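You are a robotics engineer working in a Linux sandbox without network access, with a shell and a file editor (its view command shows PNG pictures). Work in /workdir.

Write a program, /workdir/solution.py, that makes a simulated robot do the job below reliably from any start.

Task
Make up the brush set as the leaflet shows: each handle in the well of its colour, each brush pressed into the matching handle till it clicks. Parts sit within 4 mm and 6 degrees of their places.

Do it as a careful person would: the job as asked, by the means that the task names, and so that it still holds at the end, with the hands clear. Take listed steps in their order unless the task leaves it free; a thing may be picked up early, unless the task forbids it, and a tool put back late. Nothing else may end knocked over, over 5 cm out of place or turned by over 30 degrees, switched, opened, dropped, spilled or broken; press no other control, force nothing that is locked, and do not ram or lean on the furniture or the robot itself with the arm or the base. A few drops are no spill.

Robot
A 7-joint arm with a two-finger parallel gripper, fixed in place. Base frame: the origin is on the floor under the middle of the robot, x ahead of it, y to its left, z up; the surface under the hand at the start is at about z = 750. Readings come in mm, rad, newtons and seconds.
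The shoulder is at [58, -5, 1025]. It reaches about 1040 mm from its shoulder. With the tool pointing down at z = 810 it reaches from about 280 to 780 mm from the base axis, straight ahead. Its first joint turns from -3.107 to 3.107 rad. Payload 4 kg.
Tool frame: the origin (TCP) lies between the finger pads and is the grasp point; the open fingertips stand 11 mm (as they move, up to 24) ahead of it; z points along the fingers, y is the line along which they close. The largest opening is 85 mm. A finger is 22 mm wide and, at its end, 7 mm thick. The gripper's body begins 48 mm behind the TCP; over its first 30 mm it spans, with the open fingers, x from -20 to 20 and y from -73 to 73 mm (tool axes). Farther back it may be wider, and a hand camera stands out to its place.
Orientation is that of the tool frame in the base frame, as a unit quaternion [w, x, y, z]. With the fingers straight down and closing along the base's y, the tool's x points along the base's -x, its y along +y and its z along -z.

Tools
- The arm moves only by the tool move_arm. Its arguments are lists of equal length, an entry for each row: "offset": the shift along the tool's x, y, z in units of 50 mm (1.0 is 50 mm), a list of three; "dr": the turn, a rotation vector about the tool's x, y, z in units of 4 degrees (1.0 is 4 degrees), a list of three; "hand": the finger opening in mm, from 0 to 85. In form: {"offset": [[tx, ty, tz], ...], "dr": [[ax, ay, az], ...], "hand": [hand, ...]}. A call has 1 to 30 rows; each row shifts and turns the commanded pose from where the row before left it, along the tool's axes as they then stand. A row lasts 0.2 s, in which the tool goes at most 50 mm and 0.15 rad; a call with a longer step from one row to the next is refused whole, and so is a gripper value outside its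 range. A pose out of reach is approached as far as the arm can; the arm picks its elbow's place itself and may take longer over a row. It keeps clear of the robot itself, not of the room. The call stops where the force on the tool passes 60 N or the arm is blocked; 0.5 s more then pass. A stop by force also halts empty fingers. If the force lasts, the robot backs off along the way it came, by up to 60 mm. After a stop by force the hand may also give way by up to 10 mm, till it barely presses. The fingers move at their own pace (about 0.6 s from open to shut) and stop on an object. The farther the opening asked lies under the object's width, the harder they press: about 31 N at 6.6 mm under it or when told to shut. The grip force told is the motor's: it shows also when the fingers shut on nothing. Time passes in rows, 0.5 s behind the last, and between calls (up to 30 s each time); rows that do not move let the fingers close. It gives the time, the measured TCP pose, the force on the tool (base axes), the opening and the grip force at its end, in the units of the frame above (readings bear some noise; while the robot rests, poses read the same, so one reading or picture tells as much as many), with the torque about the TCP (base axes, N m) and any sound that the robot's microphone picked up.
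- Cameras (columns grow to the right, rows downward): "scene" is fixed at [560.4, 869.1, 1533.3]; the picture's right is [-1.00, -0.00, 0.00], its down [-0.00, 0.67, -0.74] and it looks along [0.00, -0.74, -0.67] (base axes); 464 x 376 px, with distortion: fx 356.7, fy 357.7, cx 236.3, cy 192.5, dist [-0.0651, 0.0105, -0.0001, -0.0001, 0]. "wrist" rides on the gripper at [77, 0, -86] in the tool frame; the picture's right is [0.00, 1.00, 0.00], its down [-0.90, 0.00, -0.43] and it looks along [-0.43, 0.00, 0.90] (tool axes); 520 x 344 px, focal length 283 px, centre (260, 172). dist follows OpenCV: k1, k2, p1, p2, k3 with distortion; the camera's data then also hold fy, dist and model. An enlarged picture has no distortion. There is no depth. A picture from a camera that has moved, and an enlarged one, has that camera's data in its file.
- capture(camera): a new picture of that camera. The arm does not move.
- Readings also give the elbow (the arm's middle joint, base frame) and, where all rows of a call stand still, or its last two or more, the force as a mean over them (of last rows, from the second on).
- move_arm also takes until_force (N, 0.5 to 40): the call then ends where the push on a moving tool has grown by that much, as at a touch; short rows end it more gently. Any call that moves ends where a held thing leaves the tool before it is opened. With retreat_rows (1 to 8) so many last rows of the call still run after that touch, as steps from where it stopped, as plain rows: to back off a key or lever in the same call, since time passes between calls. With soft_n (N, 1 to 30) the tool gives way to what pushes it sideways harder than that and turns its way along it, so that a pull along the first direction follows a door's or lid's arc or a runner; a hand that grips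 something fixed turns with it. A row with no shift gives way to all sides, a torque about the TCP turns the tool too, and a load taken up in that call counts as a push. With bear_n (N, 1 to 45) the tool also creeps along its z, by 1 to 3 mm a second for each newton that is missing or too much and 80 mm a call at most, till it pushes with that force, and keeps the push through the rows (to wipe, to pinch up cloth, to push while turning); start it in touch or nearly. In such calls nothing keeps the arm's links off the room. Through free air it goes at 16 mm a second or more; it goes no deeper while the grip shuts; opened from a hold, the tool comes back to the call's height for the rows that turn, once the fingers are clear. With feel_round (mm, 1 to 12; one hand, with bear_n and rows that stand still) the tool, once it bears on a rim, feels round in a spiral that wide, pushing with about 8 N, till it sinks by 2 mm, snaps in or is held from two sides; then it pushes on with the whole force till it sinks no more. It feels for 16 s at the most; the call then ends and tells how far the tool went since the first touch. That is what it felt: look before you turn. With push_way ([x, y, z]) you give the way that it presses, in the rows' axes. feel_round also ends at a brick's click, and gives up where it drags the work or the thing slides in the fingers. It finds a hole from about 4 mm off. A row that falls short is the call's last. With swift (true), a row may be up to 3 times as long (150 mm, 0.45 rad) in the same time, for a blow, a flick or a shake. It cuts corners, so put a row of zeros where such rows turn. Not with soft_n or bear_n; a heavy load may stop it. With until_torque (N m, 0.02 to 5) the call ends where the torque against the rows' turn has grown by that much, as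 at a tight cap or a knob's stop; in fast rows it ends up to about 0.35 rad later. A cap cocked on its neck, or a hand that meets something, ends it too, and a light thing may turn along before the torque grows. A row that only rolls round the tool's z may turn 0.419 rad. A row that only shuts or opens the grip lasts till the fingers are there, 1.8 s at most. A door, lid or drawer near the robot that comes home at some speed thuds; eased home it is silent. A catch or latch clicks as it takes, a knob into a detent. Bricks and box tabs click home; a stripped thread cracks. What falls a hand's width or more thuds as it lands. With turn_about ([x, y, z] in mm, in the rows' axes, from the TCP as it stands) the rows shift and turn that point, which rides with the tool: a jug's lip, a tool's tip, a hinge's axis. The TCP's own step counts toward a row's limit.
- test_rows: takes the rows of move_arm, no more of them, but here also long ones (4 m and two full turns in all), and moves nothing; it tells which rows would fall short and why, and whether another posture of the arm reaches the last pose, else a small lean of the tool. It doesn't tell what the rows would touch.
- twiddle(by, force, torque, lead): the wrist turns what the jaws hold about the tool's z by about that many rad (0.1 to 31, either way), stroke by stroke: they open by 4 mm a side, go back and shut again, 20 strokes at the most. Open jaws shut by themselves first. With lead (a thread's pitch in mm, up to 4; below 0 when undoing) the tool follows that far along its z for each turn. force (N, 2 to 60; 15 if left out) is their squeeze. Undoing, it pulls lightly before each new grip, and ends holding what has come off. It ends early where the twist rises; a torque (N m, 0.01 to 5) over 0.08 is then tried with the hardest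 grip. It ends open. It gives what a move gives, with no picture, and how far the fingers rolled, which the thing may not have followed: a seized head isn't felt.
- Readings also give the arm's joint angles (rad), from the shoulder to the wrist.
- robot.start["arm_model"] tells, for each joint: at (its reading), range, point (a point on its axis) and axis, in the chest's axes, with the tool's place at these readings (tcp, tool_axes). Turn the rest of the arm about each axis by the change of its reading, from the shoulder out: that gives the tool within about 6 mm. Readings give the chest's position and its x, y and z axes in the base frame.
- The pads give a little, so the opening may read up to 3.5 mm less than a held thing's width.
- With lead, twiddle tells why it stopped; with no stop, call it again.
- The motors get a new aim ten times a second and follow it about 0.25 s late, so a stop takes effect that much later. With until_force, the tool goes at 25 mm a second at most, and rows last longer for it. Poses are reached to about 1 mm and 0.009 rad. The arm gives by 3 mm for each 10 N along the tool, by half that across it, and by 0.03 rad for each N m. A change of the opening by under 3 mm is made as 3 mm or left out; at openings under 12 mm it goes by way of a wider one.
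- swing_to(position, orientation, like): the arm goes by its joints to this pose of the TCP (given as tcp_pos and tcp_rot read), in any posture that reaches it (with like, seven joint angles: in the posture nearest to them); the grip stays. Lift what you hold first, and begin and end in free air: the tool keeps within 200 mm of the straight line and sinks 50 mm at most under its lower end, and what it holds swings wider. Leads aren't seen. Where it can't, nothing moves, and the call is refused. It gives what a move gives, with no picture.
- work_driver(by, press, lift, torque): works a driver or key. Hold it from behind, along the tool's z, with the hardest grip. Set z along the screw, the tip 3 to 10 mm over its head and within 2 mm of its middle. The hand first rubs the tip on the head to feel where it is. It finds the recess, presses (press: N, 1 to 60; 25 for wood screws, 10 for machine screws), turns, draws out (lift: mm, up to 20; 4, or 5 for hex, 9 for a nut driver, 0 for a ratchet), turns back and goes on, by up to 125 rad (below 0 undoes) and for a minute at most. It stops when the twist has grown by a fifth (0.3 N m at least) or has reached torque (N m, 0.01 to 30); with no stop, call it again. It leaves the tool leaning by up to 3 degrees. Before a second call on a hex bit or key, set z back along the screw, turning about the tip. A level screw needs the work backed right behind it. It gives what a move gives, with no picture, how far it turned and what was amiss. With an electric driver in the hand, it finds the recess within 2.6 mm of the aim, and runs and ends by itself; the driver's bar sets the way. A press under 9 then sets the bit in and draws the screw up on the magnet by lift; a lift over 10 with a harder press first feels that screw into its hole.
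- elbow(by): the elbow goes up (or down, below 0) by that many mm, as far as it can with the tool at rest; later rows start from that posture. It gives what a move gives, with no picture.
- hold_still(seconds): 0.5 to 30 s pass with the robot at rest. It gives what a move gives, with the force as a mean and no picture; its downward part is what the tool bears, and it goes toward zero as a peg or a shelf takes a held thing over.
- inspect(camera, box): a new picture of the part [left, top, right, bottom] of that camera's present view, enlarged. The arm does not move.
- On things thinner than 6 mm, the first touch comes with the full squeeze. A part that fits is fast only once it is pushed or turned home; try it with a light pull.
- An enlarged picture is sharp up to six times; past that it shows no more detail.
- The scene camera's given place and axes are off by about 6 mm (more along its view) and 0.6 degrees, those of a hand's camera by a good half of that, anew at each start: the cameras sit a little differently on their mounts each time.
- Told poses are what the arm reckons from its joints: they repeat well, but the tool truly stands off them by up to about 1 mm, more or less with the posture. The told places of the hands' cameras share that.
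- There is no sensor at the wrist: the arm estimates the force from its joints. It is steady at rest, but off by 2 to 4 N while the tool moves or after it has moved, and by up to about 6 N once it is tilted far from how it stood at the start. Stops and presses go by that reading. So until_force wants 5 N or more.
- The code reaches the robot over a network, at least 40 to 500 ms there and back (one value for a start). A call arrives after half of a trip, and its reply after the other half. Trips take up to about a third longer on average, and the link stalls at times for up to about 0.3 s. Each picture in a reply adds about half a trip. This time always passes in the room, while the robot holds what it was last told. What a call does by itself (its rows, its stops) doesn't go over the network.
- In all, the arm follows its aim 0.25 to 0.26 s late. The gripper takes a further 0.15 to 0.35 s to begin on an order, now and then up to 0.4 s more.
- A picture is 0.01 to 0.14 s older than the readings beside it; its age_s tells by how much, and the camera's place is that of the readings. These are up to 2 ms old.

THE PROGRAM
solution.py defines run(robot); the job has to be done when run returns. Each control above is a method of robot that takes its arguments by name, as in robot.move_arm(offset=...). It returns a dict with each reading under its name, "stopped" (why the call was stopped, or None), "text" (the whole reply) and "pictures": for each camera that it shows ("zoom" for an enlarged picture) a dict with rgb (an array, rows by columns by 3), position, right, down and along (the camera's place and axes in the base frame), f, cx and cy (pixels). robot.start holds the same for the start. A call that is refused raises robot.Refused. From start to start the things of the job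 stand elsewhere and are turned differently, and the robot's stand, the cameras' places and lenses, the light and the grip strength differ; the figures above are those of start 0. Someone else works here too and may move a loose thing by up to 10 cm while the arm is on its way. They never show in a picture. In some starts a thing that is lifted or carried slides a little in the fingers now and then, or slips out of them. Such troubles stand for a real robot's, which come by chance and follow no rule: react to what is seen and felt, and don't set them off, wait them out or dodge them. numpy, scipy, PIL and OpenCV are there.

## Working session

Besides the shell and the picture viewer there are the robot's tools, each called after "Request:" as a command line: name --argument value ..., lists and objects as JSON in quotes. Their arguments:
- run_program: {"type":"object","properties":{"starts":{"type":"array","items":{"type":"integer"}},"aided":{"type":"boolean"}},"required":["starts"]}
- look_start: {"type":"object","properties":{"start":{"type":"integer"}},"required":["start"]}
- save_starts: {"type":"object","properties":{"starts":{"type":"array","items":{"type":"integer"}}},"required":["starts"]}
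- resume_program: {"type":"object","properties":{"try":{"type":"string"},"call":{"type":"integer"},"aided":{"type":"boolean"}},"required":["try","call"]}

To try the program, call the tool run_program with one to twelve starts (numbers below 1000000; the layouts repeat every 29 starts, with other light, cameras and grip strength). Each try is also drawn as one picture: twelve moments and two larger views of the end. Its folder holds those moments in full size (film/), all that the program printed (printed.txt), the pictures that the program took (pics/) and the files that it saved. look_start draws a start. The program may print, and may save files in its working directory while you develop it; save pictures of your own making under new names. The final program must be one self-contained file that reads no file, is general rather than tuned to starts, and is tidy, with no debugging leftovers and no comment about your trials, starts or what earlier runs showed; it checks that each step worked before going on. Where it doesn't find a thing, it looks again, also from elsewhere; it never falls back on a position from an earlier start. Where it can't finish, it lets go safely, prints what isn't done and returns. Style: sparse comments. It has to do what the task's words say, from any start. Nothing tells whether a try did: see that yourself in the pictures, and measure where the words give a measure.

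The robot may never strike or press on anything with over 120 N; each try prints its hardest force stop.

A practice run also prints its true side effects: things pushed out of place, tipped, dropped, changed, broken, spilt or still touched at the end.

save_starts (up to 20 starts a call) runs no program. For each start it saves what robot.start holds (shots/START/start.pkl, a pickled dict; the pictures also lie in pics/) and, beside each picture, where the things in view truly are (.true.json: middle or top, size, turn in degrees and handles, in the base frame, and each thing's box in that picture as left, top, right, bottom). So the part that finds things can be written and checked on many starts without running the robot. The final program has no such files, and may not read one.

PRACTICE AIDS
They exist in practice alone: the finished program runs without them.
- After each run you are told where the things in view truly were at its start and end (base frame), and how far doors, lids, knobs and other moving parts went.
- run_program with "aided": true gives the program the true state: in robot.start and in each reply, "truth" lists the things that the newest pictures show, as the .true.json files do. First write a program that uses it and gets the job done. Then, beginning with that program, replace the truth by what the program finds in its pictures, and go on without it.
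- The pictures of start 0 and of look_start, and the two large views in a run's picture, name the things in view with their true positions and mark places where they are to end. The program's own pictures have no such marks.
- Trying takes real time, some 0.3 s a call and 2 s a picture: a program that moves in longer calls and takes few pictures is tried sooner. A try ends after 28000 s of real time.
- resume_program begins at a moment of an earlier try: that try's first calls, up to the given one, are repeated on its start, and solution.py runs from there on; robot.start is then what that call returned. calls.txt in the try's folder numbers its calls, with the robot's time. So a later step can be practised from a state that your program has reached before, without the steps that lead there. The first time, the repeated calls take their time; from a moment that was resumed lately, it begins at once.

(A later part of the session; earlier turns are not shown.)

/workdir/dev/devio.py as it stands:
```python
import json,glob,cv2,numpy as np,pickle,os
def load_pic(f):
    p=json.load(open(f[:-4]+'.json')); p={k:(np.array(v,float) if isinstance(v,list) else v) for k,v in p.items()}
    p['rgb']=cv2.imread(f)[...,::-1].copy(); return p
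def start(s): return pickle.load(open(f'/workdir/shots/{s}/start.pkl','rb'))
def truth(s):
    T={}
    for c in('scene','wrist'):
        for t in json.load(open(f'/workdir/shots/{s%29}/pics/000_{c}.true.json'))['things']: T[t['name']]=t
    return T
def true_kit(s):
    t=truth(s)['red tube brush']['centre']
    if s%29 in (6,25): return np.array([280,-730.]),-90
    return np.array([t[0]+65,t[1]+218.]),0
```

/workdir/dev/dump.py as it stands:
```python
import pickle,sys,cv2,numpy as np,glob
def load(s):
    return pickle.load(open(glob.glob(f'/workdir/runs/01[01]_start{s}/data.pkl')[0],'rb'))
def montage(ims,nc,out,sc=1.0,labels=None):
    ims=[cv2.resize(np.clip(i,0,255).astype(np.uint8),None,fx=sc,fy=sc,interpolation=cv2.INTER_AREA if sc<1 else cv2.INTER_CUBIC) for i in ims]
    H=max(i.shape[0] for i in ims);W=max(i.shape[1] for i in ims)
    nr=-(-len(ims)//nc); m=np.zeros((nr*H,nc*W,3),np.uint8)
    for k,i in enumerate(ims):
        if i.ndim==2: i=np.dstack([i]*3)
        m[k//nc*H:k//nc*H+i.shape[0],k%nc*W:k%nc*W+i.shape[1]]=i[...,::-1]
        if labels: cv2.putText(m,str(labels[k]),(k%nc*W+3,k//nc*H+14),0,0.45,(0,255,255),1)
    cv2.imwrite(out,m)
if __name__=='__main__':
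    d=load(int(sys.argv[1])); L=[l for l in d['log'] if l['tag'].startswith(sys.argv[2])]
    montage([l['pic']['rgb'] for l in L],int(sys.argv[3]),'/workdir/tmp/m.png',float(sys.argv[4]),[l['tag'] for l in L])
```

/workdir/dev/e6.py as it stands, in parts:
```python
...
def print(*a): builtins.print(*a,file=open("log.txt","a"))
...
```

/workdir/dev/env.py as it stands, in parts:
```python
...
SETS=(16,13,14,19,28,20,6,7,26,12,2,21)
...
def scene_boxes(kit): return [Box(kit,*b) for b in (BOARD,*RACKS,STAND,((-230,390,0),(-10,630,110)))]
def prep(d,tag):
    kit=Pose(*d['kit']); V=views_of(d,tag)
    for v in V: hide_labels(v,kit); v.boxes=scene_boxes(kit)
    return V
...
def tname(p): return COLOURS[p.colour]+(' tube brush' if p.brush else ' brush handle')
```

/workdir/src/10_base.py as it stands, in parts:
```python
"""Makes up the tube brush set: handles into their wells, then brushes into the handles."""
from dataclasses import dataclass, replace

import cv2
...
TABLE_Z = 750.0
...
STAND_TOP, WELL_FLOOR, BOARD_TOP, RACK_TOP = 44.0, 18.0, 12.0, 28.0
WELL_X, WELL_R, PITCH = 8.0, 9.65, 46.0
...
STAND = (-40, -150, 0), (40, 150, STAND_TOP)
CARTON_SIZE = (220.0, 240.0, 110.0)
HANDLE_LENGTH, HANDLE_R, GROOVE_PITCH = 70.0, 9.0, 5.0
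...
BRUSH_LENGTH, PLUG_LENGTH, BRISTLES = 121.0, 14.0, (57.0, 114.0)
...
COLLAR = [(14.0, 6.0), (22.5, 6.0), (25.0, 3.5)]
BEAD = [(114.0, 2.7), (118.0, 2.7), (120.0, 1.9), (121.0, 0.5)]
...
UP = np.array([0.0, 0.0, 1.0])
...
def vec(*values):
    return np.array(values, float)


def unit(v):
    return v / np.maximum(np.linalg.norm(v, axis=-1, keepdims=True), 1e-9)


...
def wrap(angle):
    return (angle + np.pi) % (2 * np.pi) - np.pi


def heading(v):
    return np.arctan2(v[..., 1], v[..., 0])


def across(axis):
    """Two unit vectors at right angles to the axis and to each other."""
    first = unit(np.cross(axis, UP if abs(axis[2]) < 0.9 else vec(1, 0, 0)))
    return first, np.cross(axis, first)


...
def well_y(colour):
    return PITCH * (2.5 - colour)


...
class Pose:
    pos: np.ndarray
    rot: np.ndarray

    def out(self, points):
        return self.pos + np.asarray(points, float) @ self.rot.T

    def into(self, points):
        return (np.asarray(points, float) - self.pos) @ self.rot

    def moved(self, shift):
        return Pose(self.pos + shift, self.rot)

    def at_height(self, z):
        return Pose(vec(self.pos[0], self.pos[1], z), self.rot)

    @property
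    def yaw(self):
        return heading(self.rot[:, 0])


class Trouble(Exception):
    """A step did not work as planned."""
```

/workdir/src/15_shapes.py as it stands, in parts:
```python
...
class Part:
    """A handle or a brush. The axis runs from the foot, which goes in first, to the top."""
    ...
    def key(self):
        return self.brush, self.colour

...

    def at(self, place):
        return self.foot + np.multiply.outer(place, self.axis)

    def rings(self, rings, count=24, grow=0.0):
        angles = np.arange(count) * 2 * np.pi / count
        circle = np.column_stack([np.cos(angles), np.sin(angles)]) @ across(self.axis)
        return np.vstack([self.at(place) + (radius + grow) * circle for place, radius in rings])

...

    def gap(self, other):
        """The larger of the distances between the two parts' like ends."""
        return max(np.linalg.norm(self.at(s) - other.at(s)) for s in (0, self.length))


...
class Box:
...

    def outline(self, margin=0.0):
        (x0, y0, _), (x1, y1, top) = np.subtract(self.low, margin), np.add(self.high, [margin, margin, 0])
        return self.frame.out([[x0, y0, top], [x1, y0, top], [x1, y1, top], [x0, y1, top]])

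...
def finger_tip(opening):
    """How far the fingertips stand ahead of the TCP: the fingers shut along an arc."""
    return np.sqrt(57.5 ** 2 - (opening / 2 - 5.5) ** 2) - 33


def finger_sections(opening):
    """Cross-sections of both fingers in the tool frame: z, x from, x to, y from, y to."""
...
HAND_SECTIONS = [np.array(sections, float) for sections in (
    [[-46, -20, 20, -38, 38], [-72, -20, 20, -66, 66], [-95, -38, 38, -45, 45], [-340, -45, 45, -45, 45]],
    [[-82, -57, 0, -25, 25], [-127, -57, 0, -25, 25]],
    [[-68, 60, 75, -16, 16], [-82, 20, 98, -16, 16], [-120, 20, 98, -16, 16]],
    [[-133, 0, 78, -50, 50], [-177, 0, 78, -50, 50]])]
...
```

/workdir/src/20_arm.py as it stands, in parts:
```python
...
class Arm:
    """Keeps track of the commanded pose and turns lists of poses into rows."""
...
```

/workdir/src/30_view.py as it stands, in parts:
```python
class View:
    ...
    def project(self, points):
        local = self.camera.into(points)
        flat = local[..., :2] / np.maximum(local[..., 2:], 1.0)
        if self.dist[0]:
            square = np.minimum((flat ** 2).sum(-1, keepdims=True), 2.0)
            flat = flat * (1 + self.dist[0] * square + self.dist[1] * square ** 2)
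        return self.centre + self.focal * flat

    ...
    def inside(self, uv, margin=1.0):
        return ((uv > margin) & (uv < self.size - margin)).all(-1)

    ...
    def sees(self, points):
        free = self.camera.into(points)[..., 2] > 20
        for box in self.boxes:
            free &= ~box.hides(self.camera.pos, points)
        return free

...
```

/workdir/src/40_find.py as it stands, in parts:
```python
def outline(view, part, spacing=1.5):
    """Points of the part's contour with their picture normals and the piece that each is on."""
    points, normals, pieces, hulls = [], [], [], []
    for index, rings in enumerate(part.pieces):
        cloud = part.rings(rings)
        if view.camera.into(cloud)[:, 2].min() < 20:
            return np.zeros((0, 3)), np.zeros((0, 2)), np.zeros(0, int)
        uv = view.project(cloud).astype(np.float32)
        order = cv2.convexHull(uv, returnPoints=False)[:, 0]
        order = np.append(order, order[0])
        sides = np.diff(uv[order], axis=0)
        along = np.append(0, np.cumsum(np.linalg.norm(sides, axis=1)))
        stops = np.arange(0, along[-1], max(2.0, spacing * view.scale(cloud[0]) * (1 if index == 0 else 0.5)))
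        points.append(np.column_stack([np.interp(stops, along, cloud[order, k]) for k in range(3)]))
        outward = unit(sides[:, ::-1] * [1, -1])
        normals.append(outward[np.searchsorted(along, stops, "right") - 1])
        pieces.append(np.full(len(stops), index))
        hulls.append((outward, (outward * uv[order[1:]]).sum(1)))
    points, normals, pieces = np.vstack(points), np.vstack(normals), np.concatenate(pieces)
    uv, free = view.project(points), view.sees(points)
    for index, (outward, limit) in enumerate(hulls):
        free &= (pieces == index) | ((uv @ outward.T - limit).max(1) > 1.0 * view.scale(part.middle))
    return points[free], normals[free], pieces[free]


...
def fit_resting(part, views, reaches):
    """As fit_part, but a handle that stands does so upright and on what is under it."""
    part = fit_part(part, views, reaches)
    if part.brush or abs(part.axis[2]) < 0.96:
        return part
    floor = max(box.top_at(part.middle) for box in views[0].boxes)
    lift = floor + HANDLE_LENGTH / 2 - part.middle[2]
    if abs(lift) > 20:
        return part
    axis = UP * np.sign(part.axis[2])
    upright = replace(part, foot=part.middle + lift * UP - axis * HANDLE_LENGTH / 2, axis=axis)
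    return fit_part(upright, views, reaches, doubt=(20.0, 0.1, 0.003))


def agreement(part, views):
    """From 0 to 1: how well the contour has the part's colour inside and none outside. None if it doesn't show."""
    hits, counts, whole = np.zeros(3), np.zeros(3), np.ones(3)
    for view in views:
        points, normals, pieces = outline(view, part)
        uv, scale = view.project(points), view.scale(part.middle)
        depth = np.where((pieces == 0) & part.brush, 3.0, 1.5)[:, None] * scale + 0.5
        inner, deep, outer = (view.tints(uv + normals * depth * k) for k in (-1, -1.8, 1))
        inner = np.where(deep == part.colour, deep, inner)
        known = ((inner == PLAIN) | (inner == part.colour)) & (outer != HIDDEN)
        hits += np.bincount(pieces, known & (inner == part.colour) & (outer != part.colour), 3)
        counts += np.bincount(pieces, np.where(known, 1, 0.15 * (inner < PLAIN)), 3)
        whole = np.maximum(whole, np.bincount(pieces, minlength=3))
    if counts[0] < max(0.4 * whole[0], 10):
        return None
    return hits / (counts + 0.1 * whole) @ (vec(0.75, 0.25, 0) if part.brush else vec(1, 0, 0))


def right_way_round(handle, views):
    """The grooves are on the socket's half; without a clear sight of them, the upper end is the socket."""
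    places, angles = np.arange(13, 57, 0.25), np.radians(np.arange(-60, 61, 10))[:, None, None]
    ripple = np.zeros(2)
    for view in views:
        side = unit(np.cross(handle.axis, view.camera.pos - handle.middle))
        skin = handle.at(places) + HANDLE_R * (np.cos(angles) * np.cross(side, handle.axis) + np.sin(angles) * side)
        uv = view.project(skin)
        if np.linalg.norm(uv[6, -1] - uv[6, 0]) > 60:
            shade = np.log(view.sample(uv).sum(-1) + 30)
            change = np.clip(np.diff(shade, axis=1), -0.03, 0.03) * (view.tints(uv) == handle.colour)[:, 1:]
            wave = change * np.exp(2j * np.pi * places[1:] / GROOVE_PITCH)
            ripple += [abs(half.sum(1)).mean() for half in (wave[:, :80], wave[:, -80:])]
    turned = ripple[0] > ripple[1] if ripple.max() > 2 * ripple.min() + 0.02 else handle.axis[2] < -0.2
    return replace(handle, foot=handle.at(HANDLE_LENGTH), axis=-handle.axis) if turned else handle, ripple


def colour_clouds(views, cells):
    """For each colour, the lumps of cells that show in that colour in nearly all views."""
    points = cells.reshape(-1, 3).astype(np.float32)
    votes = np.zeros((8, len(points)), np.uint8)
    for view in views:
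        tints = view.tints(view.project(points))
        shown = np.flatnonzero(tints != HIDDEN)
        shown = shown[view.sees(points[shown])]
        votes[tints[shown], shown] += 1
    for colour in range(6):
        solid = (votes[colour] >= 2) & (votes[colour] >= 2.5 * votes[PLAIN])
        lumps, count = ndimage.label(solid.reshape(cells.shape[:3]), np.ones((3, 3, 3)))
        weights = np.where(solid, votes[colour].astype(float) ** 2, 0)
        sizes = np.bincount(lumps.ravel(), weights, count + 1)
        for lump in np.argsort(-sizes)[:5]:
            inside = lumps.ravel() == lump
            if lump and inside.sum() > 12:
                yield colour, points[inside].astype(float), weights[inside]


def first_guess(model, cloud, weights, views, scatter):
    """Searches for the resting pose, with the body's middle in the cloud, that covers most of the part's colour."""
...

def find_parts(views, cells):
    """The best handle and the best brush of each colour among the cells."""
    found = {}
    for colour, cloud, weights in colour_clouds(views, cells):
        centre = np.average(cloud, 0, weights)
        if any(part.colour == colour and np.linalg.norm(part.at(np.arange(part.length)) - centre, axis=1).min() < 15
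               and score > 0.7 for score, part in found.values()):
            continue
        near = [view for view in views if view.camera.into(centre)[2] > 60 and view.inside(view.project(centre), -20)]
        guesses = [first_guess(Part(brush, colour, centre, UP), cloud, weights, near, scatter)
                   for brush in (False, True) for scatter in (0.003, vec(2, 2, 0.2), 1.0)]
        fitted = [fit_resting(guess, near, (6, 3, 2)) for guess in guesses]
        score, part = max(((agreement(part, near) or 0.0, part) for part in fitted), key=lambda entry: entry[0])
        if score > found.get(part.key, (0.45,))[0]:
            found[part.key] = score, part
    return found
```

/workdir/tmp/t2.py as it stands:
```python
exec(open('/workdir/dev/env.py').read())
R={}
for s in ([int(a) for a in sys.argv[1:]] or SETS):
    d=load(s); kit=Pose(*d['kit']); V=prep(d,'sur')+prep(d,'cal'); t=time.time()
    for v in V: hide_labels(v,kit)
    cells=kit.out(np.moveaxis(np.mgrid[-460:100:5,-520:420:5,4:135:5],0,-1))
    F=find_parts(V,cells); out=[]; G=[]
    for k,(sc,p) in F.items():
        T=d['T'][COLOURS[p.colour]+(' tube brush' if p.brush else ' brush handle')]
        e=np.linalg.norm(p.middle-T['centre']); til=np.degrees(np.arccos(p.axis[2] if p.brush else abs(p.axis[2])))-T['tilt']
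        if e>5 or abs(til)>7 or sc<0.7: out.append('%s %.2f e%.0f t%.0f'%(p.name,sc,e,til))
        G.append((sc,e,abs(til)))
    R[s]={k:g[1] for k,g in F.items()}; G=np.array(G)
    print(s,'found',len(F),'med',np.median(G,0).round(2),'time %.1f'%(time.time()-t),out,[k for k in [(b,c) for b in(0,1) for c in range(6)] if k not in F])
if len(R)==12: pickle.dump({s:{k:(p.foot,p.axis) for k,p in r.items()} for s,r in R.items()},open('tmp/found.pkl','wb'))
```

```bash
cd /workdir && python3 - <<'E'
p='/workdir/src/40_find.py'; s=open(p).read()
s=s.replace("if ripple.max() > 2 * ripple.min() + 0.02 else","if ripple.max() > 1.2 * ripple.min() + 0.1 else")
s=s.replace("if turned else handle, ripple","if turned else handle")
s=s.replace('''    if abs(lift) > 20:
        return part
''','''    if lift < -20 or lift > 20 and floor > TABLE_Z + BOARD_TOP + 5:
        return part
''')
open(p,'w').write(s)
E
python3 tmp/t2.py 26 20
python3 - <<'E'
exec(open('/workdir/dev/env.py').read())
ims=[]
for n in ('h_yellow','hz_yellow','b_yellow','bz_yellow','b_red','bz_red'):
    p=pickle.load(open(f'/workdir/runs/007_start0/{n}.pkl','rb')); ims.append(p['rgb']); print(n,p['f'],p['cx'],p['cy'])
montage(ims,2,'/workdir/tmp/m.png')
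E
```

```text
26 found 11 med [0.93 1.11 0.31] time 8.9 [] [(0, 1)]
20 found 12 med [0.96 1.56 0.23] time 10.7 ['red handle 0.94 e2 t-9'] []
h_yellow 283.1 260.0 172.0
hz_yellow 918.6 253.5 246.6
b_yellow 283.1 260.0 172.0
bz_yellow 1217.1 260.0 468.7
b_red 283.1 260.0 172.0
bz_red 1226.6 247.0 399.5
```

View /workdir/tmp/m.png

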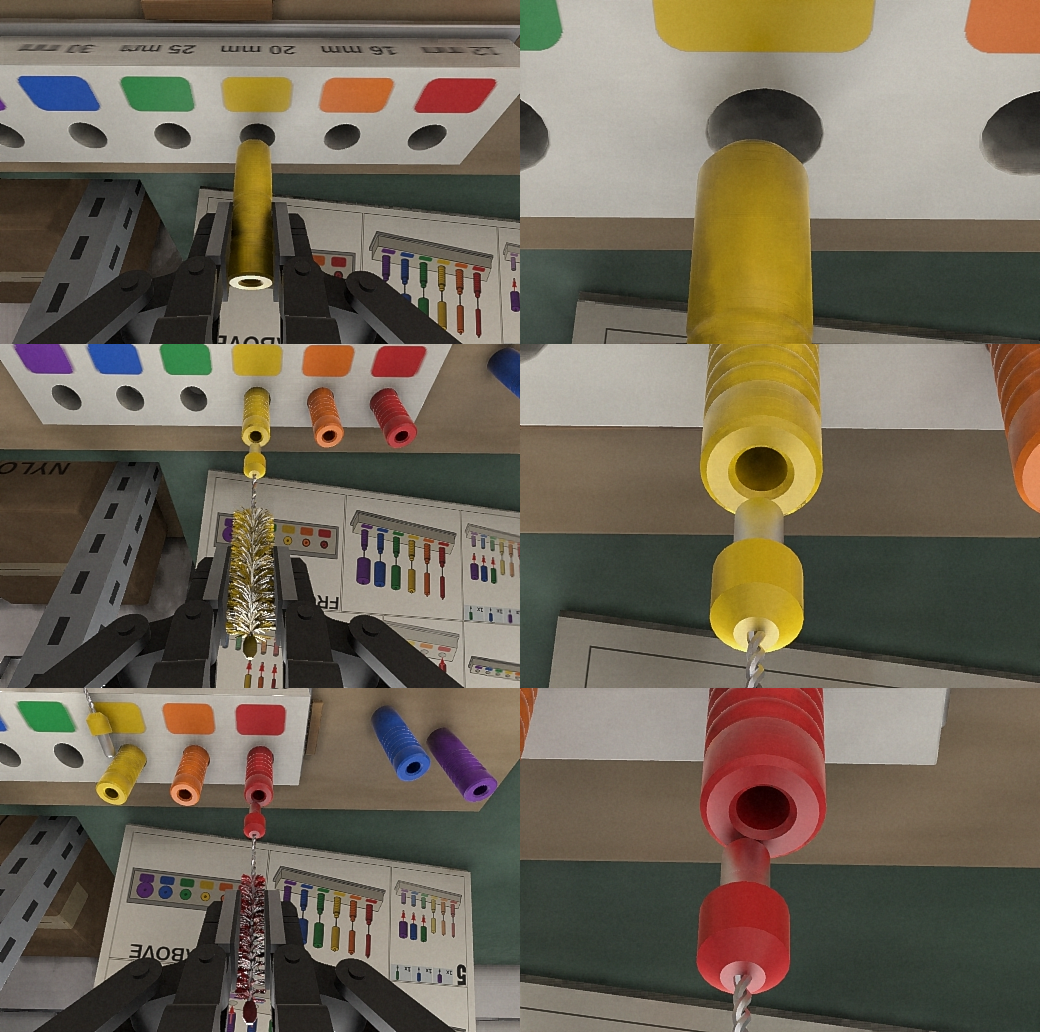

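```bash
cd /workdir && python3 - <<'E'
p='/workdir/src/40_find.py'; s=open(p).read()
a=s.index('def find_parts')
s=s[:a]+'''def find_parts(views, cells, wanted):
    """The wanted handles and brushes that show among the cells, by key."""
    candidates = []
    for colour, cloud, weights in colour_clouds(views, cells, {colour for _, colour in wanted}):
        centre = np.average(cloud, 0, weights)
        if any(score > 0.8 and part.colour == colour and part.distance(centre) < 15 for score, part in candidates):
            continue
        near = [view for view in views if view.sees(centre + 10 * UP) and view.inside(view.project(centre), -20)]
        for brush in (False, True) if near else ():
            for scatter in (0.003, vec(2, 2, 0.2), 1.0):
                guess = first_guess(Part(brush, colour, centre, UP), cloud, weights, near, scatter)
                part = fit_resting(guess, near, (6, 3, 2))
                candidates.append((agreement(part, near) or 0.0, part))
    found = {}
    for score, part in sorted(candidates, key=lambda entry: -entry[0]):
        taken = any(other.distance(part.at(np.mean(part.body))) < 14 for other in found.values())
        if score > 0.45 and part.key not in found and not taken:
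            found[part.key] = part if part.brush else right_way_round(part, [])
    return {key: part for key, part in found.items() if key in wanted}
'''
s=s.replace("def colour_clouds(views, cells):","def colour_clouds(views, cells, colours):").replace("    for colour in range(6):\n        solid","    for colour in colours:\n        solid")
open(p,'w').write(s)
p='/workdir/src/15_shapes.py'; s=open(p).read()
s=s.replace('''    def gap(self''','''    def distance(self, point):
        return np.linalg.norm(point - self.at(np.clip((point - self.foot) @ self.axis, 0, self.length)))

    def gap(self''')
open(p,'w').write(s)
E
sed -i "s/F=find_parts(V,cells)/F={k:(agreement(p,V),p) for k,p in find_parts(V,cells,[(b,c) for b in (0,1) for c in range(6)]).items()}/" tmp/t2.py; python3 tmp/t2.py
```

```text
Traceback (most recent call last):
  File "/workdir/tmp/t2.py", line 11, in <module>
    if e>5 or abs(til)>7 or sc<0.7: out.append('%s %.2f e%.0f t%.0f'%(p.name,sc,e,til))
                            ^^^^^^
TypeError: '<' not supported between instances of 'NoneType' and 'float'
```

```bash
cd /workdir && python3 - <<'E'
p='/workdir/src/40_find.py'; s=open(p).read()
s=s.replace("whole = np.maximum(whole, np.bincount(pieces, minlength=3))","whole = np.maximum(whole, np.bincount(pieces, minlength=3) * known.any())")
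s=s.replace('''        if view.camera.into(cloud)[:, 2].min() < 20:
            return np.zeros((0, 3)), np.zeros((0, 2)), np.zeros(0, int)
        uv = view.project(cloud).astype(np.float32)
''','''        uv = view.project(cloud).astype(np.float32)
        if view.camera.into(cloud)[:, 2].min() < 20 or not view.inside(uv, -3000).all():
            return np.zeros((0, 3)), np.zeros((0, 2)), np.zeros(0, int)
''')
open(p,'w').write(s)
E
python3 tmp/t2.py
```

```text
16 found 12 med [0.95 0.87 0.29] time 10.9 [] []
13 found 12 med [0.95 1.52 0.14] time 11.0 [] []
14 found 12 med [0.95 1.01 0.19] time 11.8 [] []
19 found 12 med [0.94 1.43 0.44] time 9.8 [] []
28 found 12 med [0.95 1.17 0.35] time 10.4 [] []
20 found 12 med [0.96 1.56 0.23] time 13.0 ['red handle 0.94 e2 t-9'] []
6 found 12 med [0.95 1.88 0.55] time 11.3 [] []
7 found 12 med [0.96 1.2  0.41] time 10.8 [] []
26 found 12 med [0.92 0.88 0.24] time 10.1 ['orange handle 0.62 e0 t0'] []
12 found 12 med [0.95 0.99 0.39] time 9.8 [] []
2 found 12 med [0.95 0.48 0.2 ] time 12.8 [] []
21 found 12 med [0.96 1.1  0.34] time 12.1 [] []
```

```bash
cd /workdir && python3 - <<'E'
p='/workdir/src/15_shapes.py'; s=open(p).read()
s=s.replace('''    def at(self, place):''','''    @property
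    def slabs(self):
        """The whole part as short cylinders, two rings each."""
        cuts = np.linspace(*self.body, 5)
        slabs = [[(low, self.radius), (high, self.radius)] for low, high in zip(cuts, cuts[1:])]
        if self.brush:
            slabs += [[(0, 3.5), (PLUG_LENGTH, 3.5)], COLLAR[::2], [(25, 2), (BRISTLES[0], 2)], BEAD[::2]]
        return slabs

    @property
    def skin(self):
        return np.vstack([self.rings(slab, 12) for slab in self.slabs])

    def at(self, place):''')
s=s.replace('''    def outline(self, margin=0.0):
        (x0, y0, _), (x1, y1, top) = np.subtract(self.low, margin), np.add(self.high, [margin, margin, 0])
''','''    @property
    def lid(self):
        (x0, y0, _), (x1, y1, top) = self.low, self.high
''')
s+='''

def surface(solids, spacing):
    points = []
    for sections in solids:
        for near, far in zip(sections, sections[1:]):
            sizes = np.abs([far[0] - near[0], far[2] - far[1], far[4] - far[3]])
            grid = np.stack(np.meshgrid(*(np.linspace(0, 1, int(size / spacing) + 2) for size in sizes)), -1)
            t, u, v = grid[(grid % 1 == 0).any(-1)].T
            z, x0, x1, y0, y1 = (near + t[:, None] * (far - near)).T
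            points.append(np.column_stack([x0 + u * (x1 - x0), y0 + v * (y1 - y0), z]))
    return np.vstack(points)


@lru_cache(maxsize=32)
def hand_skin(*openings):
    """Points on the hand in the tool frame, with the fingers at each of the openings."""
    fingers = [finger for opening in openings for finger in finger_sections(opening)]
    return np.unique(np.vstack([surface(fingers, 9.0), surface(HAND_SECTIONS, 16.0)]).round(1), axis=0)
'''
open(p,'w').write(s)
p='/workdir/src/10_base.py'; s=open(p).read()
s=s.replace("from dataclasses import dataclass, replace\n","from collections import Counter\nfrom dataclasses import dataclass, replace\nfrom functools import lru_cache\nfrom itertools import product\n")
s=s.replace("CARTON_SIZE =","BACKDROP = (115, -900, 0), (400, 900, 900)\nCARTON_SIZE =")
open(p,'w').write(s)
E
cat > src/50_plan.py <<'E'


class Terrain:
    """Height maps in the kit frame of all that the hand has to keep clear of, one for each margin."""

    MARGINS = (1.5, 3.0, 5.0, 8.0, 12.0)
    ORIGIN, SHAPE = vec(-720, -760), (900, 1520)

    def __init__(self, kit, boxes, parts):
        self.kit = kit
        blocks = [(kit.into(box.lid), 0.0) for box in boxes + [Box(kit, *BACKDROP)]]
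        blocks += [(kit.into(part.rings(slab, 16)), 0.6) for part in parts for slab in part.slabs]
        self.maps = [self.draw(blocks, margin) for margin in self.MARGINS]

    def draw(self, blocks, margin):
        heights = np.zeros(self.SHAPE, np.float32)
        tops = [points[:, 2].max() + rise * margin for points, rise in blocks]
        for index in np.argsort(tops):
            hull = cv2.convexHull((blocks[index][0][:, :2] - self.ORIGIN)[:, ::-1].round().astype(np.int32))
            cv2.fillConvexPoly(heights, hull, tops[index])
            cv2.polylines(heights, [hull], True, tops[index], int(2 * margin))
        return heights

    def gaps(self, points, level=-1):
        """The height of each point over what is under it."""
        local = self.kit.into(points)
        row, col = (np.clip(local[..., k] - self.ORIGIN[k] + 0.5, 0, self.SHAPE[k] - 1).astype(int) for k in (0, 1))
        return local[..., 2] - self.maps[level][row, col]

    def margins(self, places, rots, skin):
        """For each pose of the hand, the widest margin that it keeps; 0 for none."""
        kept, alive = np.zeros(len(places)), np.arange(len(places))
        points = places[:, None] + skin @ rots.transpose(0, 2, 1)
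        for level, margin in enumerate(self.MARGINS):
            alive = alive[self.gaps(points[alive], level).min(1, initial=99) > 1.5]
            kept[alive] = margin
        return kept


@dataclass
class Plan:
    merit: float
    held: Part
    pose: Pose
    opening: float
    target: Part


def seat(kit, brush, colour):
    """The part as it is to end."""
    height = WELL_FLOOR + (HANDLE_LENGTH - PLUG_LENGTH if brush else 0)
    return Part(brush, colour, kit.out([WELL_X, well_y(colour), height]), UP)


def grip_merit(held):
    """How well the pads have a part that lies so in the tool frame; None if not at all."""
    x, _, z = held.at(np.arange(held.length)).T
    if ((z < held.radius * abs(held.axis[0]) - 40) & (abs(x) < 24 + held.radius)).any():
        return None
    x, _, z = held.at(np.arange(*held.body)).T
    tip = finger_tip(2 * held.radius)
    inset = np.min([11 - abs(x), tip - z, z - tip + 37], 0)
    chord = (inset > 1).sum()
    return min(chord, 26) / 8 + min(inset.max(), 8) / 3 if inset.max() >= 4 and chord >= 9 else None


def holds(part, angles, best_angle):
    """Ways to have the part in the hand, best first. At angles from 0 to 90 its foot is on the camera's side."""
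    places = (100, 90, 80, 70) if part.brush else (57, 50, 43, 35, 24, 13)
    ways = []
    for angle, place, depth in product(angles, places, (5, 11, 16, 19, 22, 25)):
        axis = vec(-np.sin(np.radians(angle)), 0, -np.cos(np.radians(angle)))
        held = replace(part, foot=depth * UP - place * axis, axis=axis)
        merit = grip_merit(held)
        if merit:
            ways.append((merit - abs(abs(angle) - best_angle) / 20 - abs(place - places[0]) / 60, held))
    return sorted(ways, key=lambda way: -way[0])


def stances(held, part, opening, terrain, arm, like=None):
    """Poses of the hand that have the held part where the part is, with their merits, best first."""
    side = unit(vec(0, 1, 0) - held.axis[1] * held.axis)
    own = np.array([np.cross(side, held.axis), side, held.axis])
    rolls = np.radians(np.arange(0, 360, 10))
    sides = np.column_stack([np.cos(rolls), np.sin(rolls)]) @ across(part.axis)
    rots = np.stack([np.cross(sides, part.axis), sides, 0 * sides + part.axis], -1) @ own
    places = part.foot - rots @ held.foot
    slack = np.minimum(arm.slack(places, rots), arm.slack(places + 90 * UP, rots))
    usable = (slack > 10) & (slack < 470) & (rots[:, 2, 2] < -0.33) & (abs(rots[:, 2, 1]) < 0.6)
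    places, rots, slack = places[usable], rots[usable], slack[usable]
    margins = terrain.margins(places, rots, hand_skin(opening, 2 * part.radius))
    merits = np.interp(margins, terrain.MARGINS, (-6, -3, -1.3, -0.4, 0)) - 2 * abs(rots[:, 2, 1])
    merits -= np.interp(slack, (10, 40, 90, 330, 470), (2.5, 0.5, 0, 0, 2.5))
    if like is not None:
        merits -= 0.1 * np.linalg.norm(rots - like, axis=(1, 2))
    return [(merits[i], Pose(places[i], rots[i])) for i in np.argsort(-merits) if margins[i]]


def release_opening(part):
    return 2 * part.radius + 10


def plans(part, ways, targets, terrain, arm):
    """Plans to take the part to one of the targets, best first."""
    found = []
    for merit, held in ways:
        if found and merit < max(plan.merit for plan in found) - 0.2:
            break
        picks = [(worth - penalty, pose, 2 * part.radius + extra) for extra, penalty in ((16, 0), (9, 1.5))
                 for worth, pose in stances(held, part, 2 * part.radius + extra, terrain, arm, arm.aim.rot)]
        for target in targets if picks else ():
            places = stances(held, target, release_opening(part), terrain, arm)
            if places:
                found += [Plan(merit + places[0][0] + worth, held, pose, opening, target) for worth, pose, opening in picks]
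                break
    return sorted(found, key=lambda plan: -plan.merit)


def parking_spots(part, upright, terrain, arm):
    """The part at free, flat spots near the robot, lying with its foot away from it or upright; roomiest first."""
    spots = []
    room = np.mgrid[-50:51:6, -50:51:6, 0:1].reshape(3, -1).T
    for x, y in product(range(-400, -80, 20), range(-300, 301, 20)):
        middle = terrain.kit.out([x, y, 0])
        outward = (middle - arm.shoulder) * [1, 1, 0]
        axis = UP if upright else -unit(outward)
        ground = middle + np.outer([-0.5, 0, 0.5], axis * [1, 1, 0]) * part.length
        gaps = terrain.gaps(ground[:, None] + room, 0)
        uneven = abs(gaps - gaps[1, len(room) // 2]) > 1
        clear = np.min(np.broadcast_to(np.linalg.norm(room, axis=1), uneven.shape)[uneven], initial=70)
        floor = middle - gaps[1, len(room) // 2] * UP
        if floor[2] < TABLE_Z + BOARD_TOP + 5 and clear > part.radius + 10:
            foot = floor if upright else floor + part.radius * UP - axis * part.length / 2
            spots.append((clear - abs(np.linalg.norm(outward) - 520) / 8, replace(part, foot=foot, axis=axis)))
    return [spot for _, spot in sorted(spots, key=lambda entry: -entry[0])[:12:3]]
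E
cat > tmp/t7.py <<'E'
exec(open('/workdir/dev/env.py').read())
import devio
class R: pass
def show(pl,arm,kit,terr,part):
    a=np.degrees(np.arctan2(-pl.held.axis[0],-pl.held.axis[2])); s=pl.held.foot[0]/-pl.held.axis[0]; g=pl.held.at(s)[2]
    m=terr.margins(pl.pose.pos[None],pl.pose.rot[None],hand_skin(pl.opening,2*part.radius))[0]
    w,P=stances(pl.held,pl.target,release_opening(part),terr,arm)[0]; m2=terr.margins(P.pos[None],P.rot[None],hand_skin(release_opening(part),2*part.radius))[0]
    return '%s%s %.1f a%.0f s%.0f g%.0f m%g/%g sl%.0f az%.0f'%('HB'[part.brush],part.colour,pl.merit,a,s,g,m,m2,arm.slack(pl.pose.pos,pl.pose.rot),np.degrees(wrap(heading(P.rot[:,2])-kit.yaw)))
for s in ([int(a) for a in sys.argv[1:]] or SETS):
    d=load(s); kit=Pose(*d['kit']); r=R(); r.start=devio.start(s); arm=Arm(r); parts=found(s); boxes=scene_boxes(kit); t=time.time(); out=[]
    for k,p in parts.items():
        V=prep(d,'zoom '+tname(p))
        if len(V)==2:
            q=fit_resting(p,V,(5,2.5,1.5,1,1)); parts[k]=q if q.brush else right_way_round(q,V)
    for step in [[(b,c) for c in cs] for b in (False,True) for cs in ((0,1,2),(5,4,3))]:
        while step:
            best=None
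            for k in step:
                p=parts[k]; terr=Terrain(kit,boxes,[q for q in parts.values() if q is not p])
                P=plans(p,holds(p,range(10,71,10),30),[seat(kit,*k)],terr,arm)
                if P and (best is None or P[0].merit>best[0].merit): best=(P[0],p,terr)
                if P and P[0].merit>3: break
            if best:
                pl,p,terr=best
                if pl.merit<4: out.append(show(pl,arm,kit,terr,p))
                parts[p.key]=pl.target; step.remove(p.key); continue
            for k in step:
                p=parts[k]; terr=Terrain(kit,boxes,[q for q in parts.values() if q is not p])
                P=plans(p,holds(p,[a*sg for a in range(45,136,15) for sg in (1,-1)],90),parking_spots(p,False,terr,arm),terr,arm)
                if P: out.append('PARK '+show(P[0],arm,kit,terr,p)); parts[k]=P[0].target; break
            else: out.append('STUCK %s'%step); break
    print(s,'%.0fs'%(time.time()-t),' | '.join(out))
E
python3 tmp/t7.py
```

```text
Still running in the background as job /tmp/bash_jobs.1000/0404bb2f4205 (pid 2544).
```

```bash
cat /tmp/bash_jobs.1000/0404bb2f4205/stdout /tmp/bash_jobs.1000/0404bb2f4205/stderr; kill -- -$(cat /tmp/bash_jobs.1000/0404bb2f4205/pid); cd /workdir; timeout 300 python3 -m cProfile -s tottime tmp/t7.py 14 2>&1 | head -22 | cut -c1-260
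```

```text
(no output)
```

```bash
cd /workdir; cat > tmp/t8.py <<'E'
exec(open('/workdir/dev/env.py').read())
import devio
class R: pass
s=14; d=load(s); kit=Pose(*d['kit']); r=R(); r.start=devio.start(s); arm=Arm(r); parts=found(s); boxes=scene_boxes(kit)
p=parts[False,0]; t=time.time(); terr=Terrain(kit,boxes,[q for q in parts.values() if q is not p]); print(time.time()-t,len(hand_skin(34,18)))
H=holds(p,range(10,71,10),30); print(len(H),time.time()-t)
for m,h in H[:6]:
    t=time.time(); a=stances(h,p,34,terr,arm); b=stances(h,seat(kit,False,0),28,terr,arm); print(round(m,2),h.foot.round(),h.axis.round(2),len(a),len(b),a and a[0][0],b and b[0][0],time.time()-t)
print(arm.span,arm.hand_length,arm.shoulder)
E
timeout 100 python3 tmp/t8.py
```

```text
0.0403287410736084 2256
231 0.0652458667755127
5.92 [28.  0. 54.] [-0.5   0.   -0.87] 16 16 -6.047215470282882e-06 0.0 0.02651381492614746
5.92 [28.  0. 60.] [-0.5   0.   -0.87] 16 16 -6.047215470282882e-06 0.0 0.02416539192199707
5.8 [25.  0. 48.] [-0.5   0.   -0.87] 12 17 -0.4012097004202131 0.0 0.024689197540283203
5.8 [25.  0. 54.] [-0.5   0.   -0.87] 14 16 -0.001209700420213044 0.0 0.0186004638671875
5.8 [25.  0. 59.] [-0.5   0.   -0.87] 16 16 -0.0065119670632275695 0.0 0.02174997329711914
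5.68 [21.  0. 42.] [-0.5   0.   -0.87] 7 0 -0.7001726507984168 [] 0.013373851776123047
735.1526483226226 309.5000161550884 [  57.2   -4.6 1024.8]
```

```bash
cd /workdir; python3 - <<'E'
s=open('tmp/t7.py').read()
s=s.replace("        while step:","        while step and sum('PARK' in o for o in out)<4:").replace("' | '.join(out))","' | '.join(out),flush=True)")
open('tmp/t7.py','w').write(s)
E
timeout 400 python3 tmp/t7.py 14 16 20 28
```

```text
14 10s H2 2.0 a60 s43 g19 m8/12 sl66 az30 | PARK B4 4.5 a90 s70 g11 m12/12 sl140 az73 | PARK B4 5.0 a-90 s100 g11 m12/12 sl251 az9 | PARK B4 5.0 a-90 s100 g11 m12/12 sl251 az9 | PARK B4 5.0 a-90 s100 g11 m12/12 sl251 az9
16 10s PARK B4 4.1 a90 s70 g16 m12/12 sl229 az78 | PARK B4 5.0 a-90 s100 g11 m12/12 sl248 az14 | PARK B4 5.0 a-90 s100 g11 m12/12 sl248 az14 | PARK B4 5.0 a-90 s100 g11 m12/12 sl248 az14
20 11s PARK H0 0.7 a105 s24 g22 m12/12 sl46 az-159 | H0 0.7 a70 s57 g22 m12/8 sl344 az0 | B5 2.8 a70 s100 g11 m12/12 sl61 az30 | PARK B4 5.0 a-90 s100 g11 m12/12 sl293 az12 | PARK B4 5.0 a-90 s100 g11 m12/12 sl249 az12 | PARK B4 5.0 a-90 s100 g11 m12/12 sl249 az12
28 9s H2 3.4 a60 s43 g16 m12/12 sl89 az30 | H1 -0.8 a60 s43 g19 m8/5 sl37 az-10 | B5 2.5 a70 s80 g11 m12/12 sl69 az30 | PARK B4 3.4 a-90 s70 g16 m8/12 sl86 az11 | PARK B4 5.0 a-90 s100 g11 m12/12 sl249 az11 | PARK B4 5.0 a-90 s100 g11 m12/12 sl249 az11 | PARK B4 5.0 a-90 s100 g11 m12/12 sl249 az11
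```

```bash
cd /workdir; python3 - <<'E'
s=open('tmp/t7.py').read()
a=s.index("    for step in [[");b=s.index("    print(s,'%.0fs'")
s=s[:a]+'''    for k in [(b,c) for b in (False,True) for c in range(6)]:
        for n in range(3):
            p=parts[k]; terr=Terrain(kit,boxes,[q for q in parts.values() if q is not p])
            P=plans(p,holds(p,range(10,71,10),30),[seat(kit,*k)],terr,arm)
            if P:
                if P[0].merit<4: out.append(show(P[0],arm,kit,terr,p))
                parts[k]=P[0].target; break
            P=plans(p,holds(p,[a*sg for a in range(45,136,15) for sg in (1,-1)],90),parking_spots(p,False,terr,arm),terr,arm)
            if P: out.append('PARK '+show(P[0],arm,kit,terr,p)); parts[k]=P[0].target
            else: out.append('STUCK %s'%(k,)); break
'''+s[b:]
open('tmp/t7.py','w').write(s)
E
timeout 500 python3 tmp/t7.py
```

```text
16 6s B4 2.3 a70 s70 g16 m8/12 sl138 az60
13 5s B4 2.8 a70 s100 g16 m12/12 sl366 az60 | B5 -1.4 a70 s70 g19 m12/12 sl19 az60
14 6s H2 2.0 a60 s43 g19 m8/12 sl66 az30 | B4 0.9 a70 s70 g16 m12/12 sl32 az60
19 6s H4 1.4 a60 s43 g16 m5/8 sl76 az10 | B5 2.9 a70 s100 g16 m12/12 sl74 az60
28 6s H1 1.1 a60 s43 g16 m8/12 sl36 az40 | H2 3.4 a60 s43 g16 m12/12 sl89 az30 | B4 1.1 a40 s70 g22 m5/12 sl338 az60 | B5 2.5 a70 s80 g11 m12/12 sl69 az70
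20 6s PARK H0 0.7 a105 s24 g22 m12/12 sl46 az-159 | H0 0.7 a70 s57 g22 m8/12 sl344 az0 | B4 2.3 a70 s100 g16 m12/12 sl398 az60 | B5 2.7 a70 s100 g16 m12/12 sl59 az60
6 9s H1 1.6 a50 s50 g25 m12/12 sl145 az20 | B4 -2.2 a70 s100 g22 m5/12 sl79 az50 | B5 3.0 a60 s80 g16 m12/12 sl50 az60
7 5s H0 1.9 a60 s50 g22 m12/12 sl150 az-40 | B4 1.0 a70 s100 g16 m12/12 sl471 az60 | B5 3.3 a30 s100 g11 m12/8 sl427 az60
26 5s H4 0.4 a70 s57 g22 m12/12 sl384 az20 | B4 3.5 a50 s70 g16 m8/12 sl289 az60 | B5 3.5 a60 s100 g16 m12/12 sl61 az60
12 5s PARK B4 2.1 a90 s90 g19 m12/12 sl47 az72 | B4 2.9 a70 s100 g16 m12/12 sl361 az60 | B5 2.7 a70 s90 g16 m12/12 sl65 az60
2 5s B5 2.6 a70 s100 g16 m12/12 sl381 az60
21 4s H1 -0.2 a70 s57 g22 m12/5 sl307 az30 | B4 0.3 a70 s70 g19 m5/12 sl94 az60 | B5 1.8 a70 s100 g16 m12/12 sl403 az60
```

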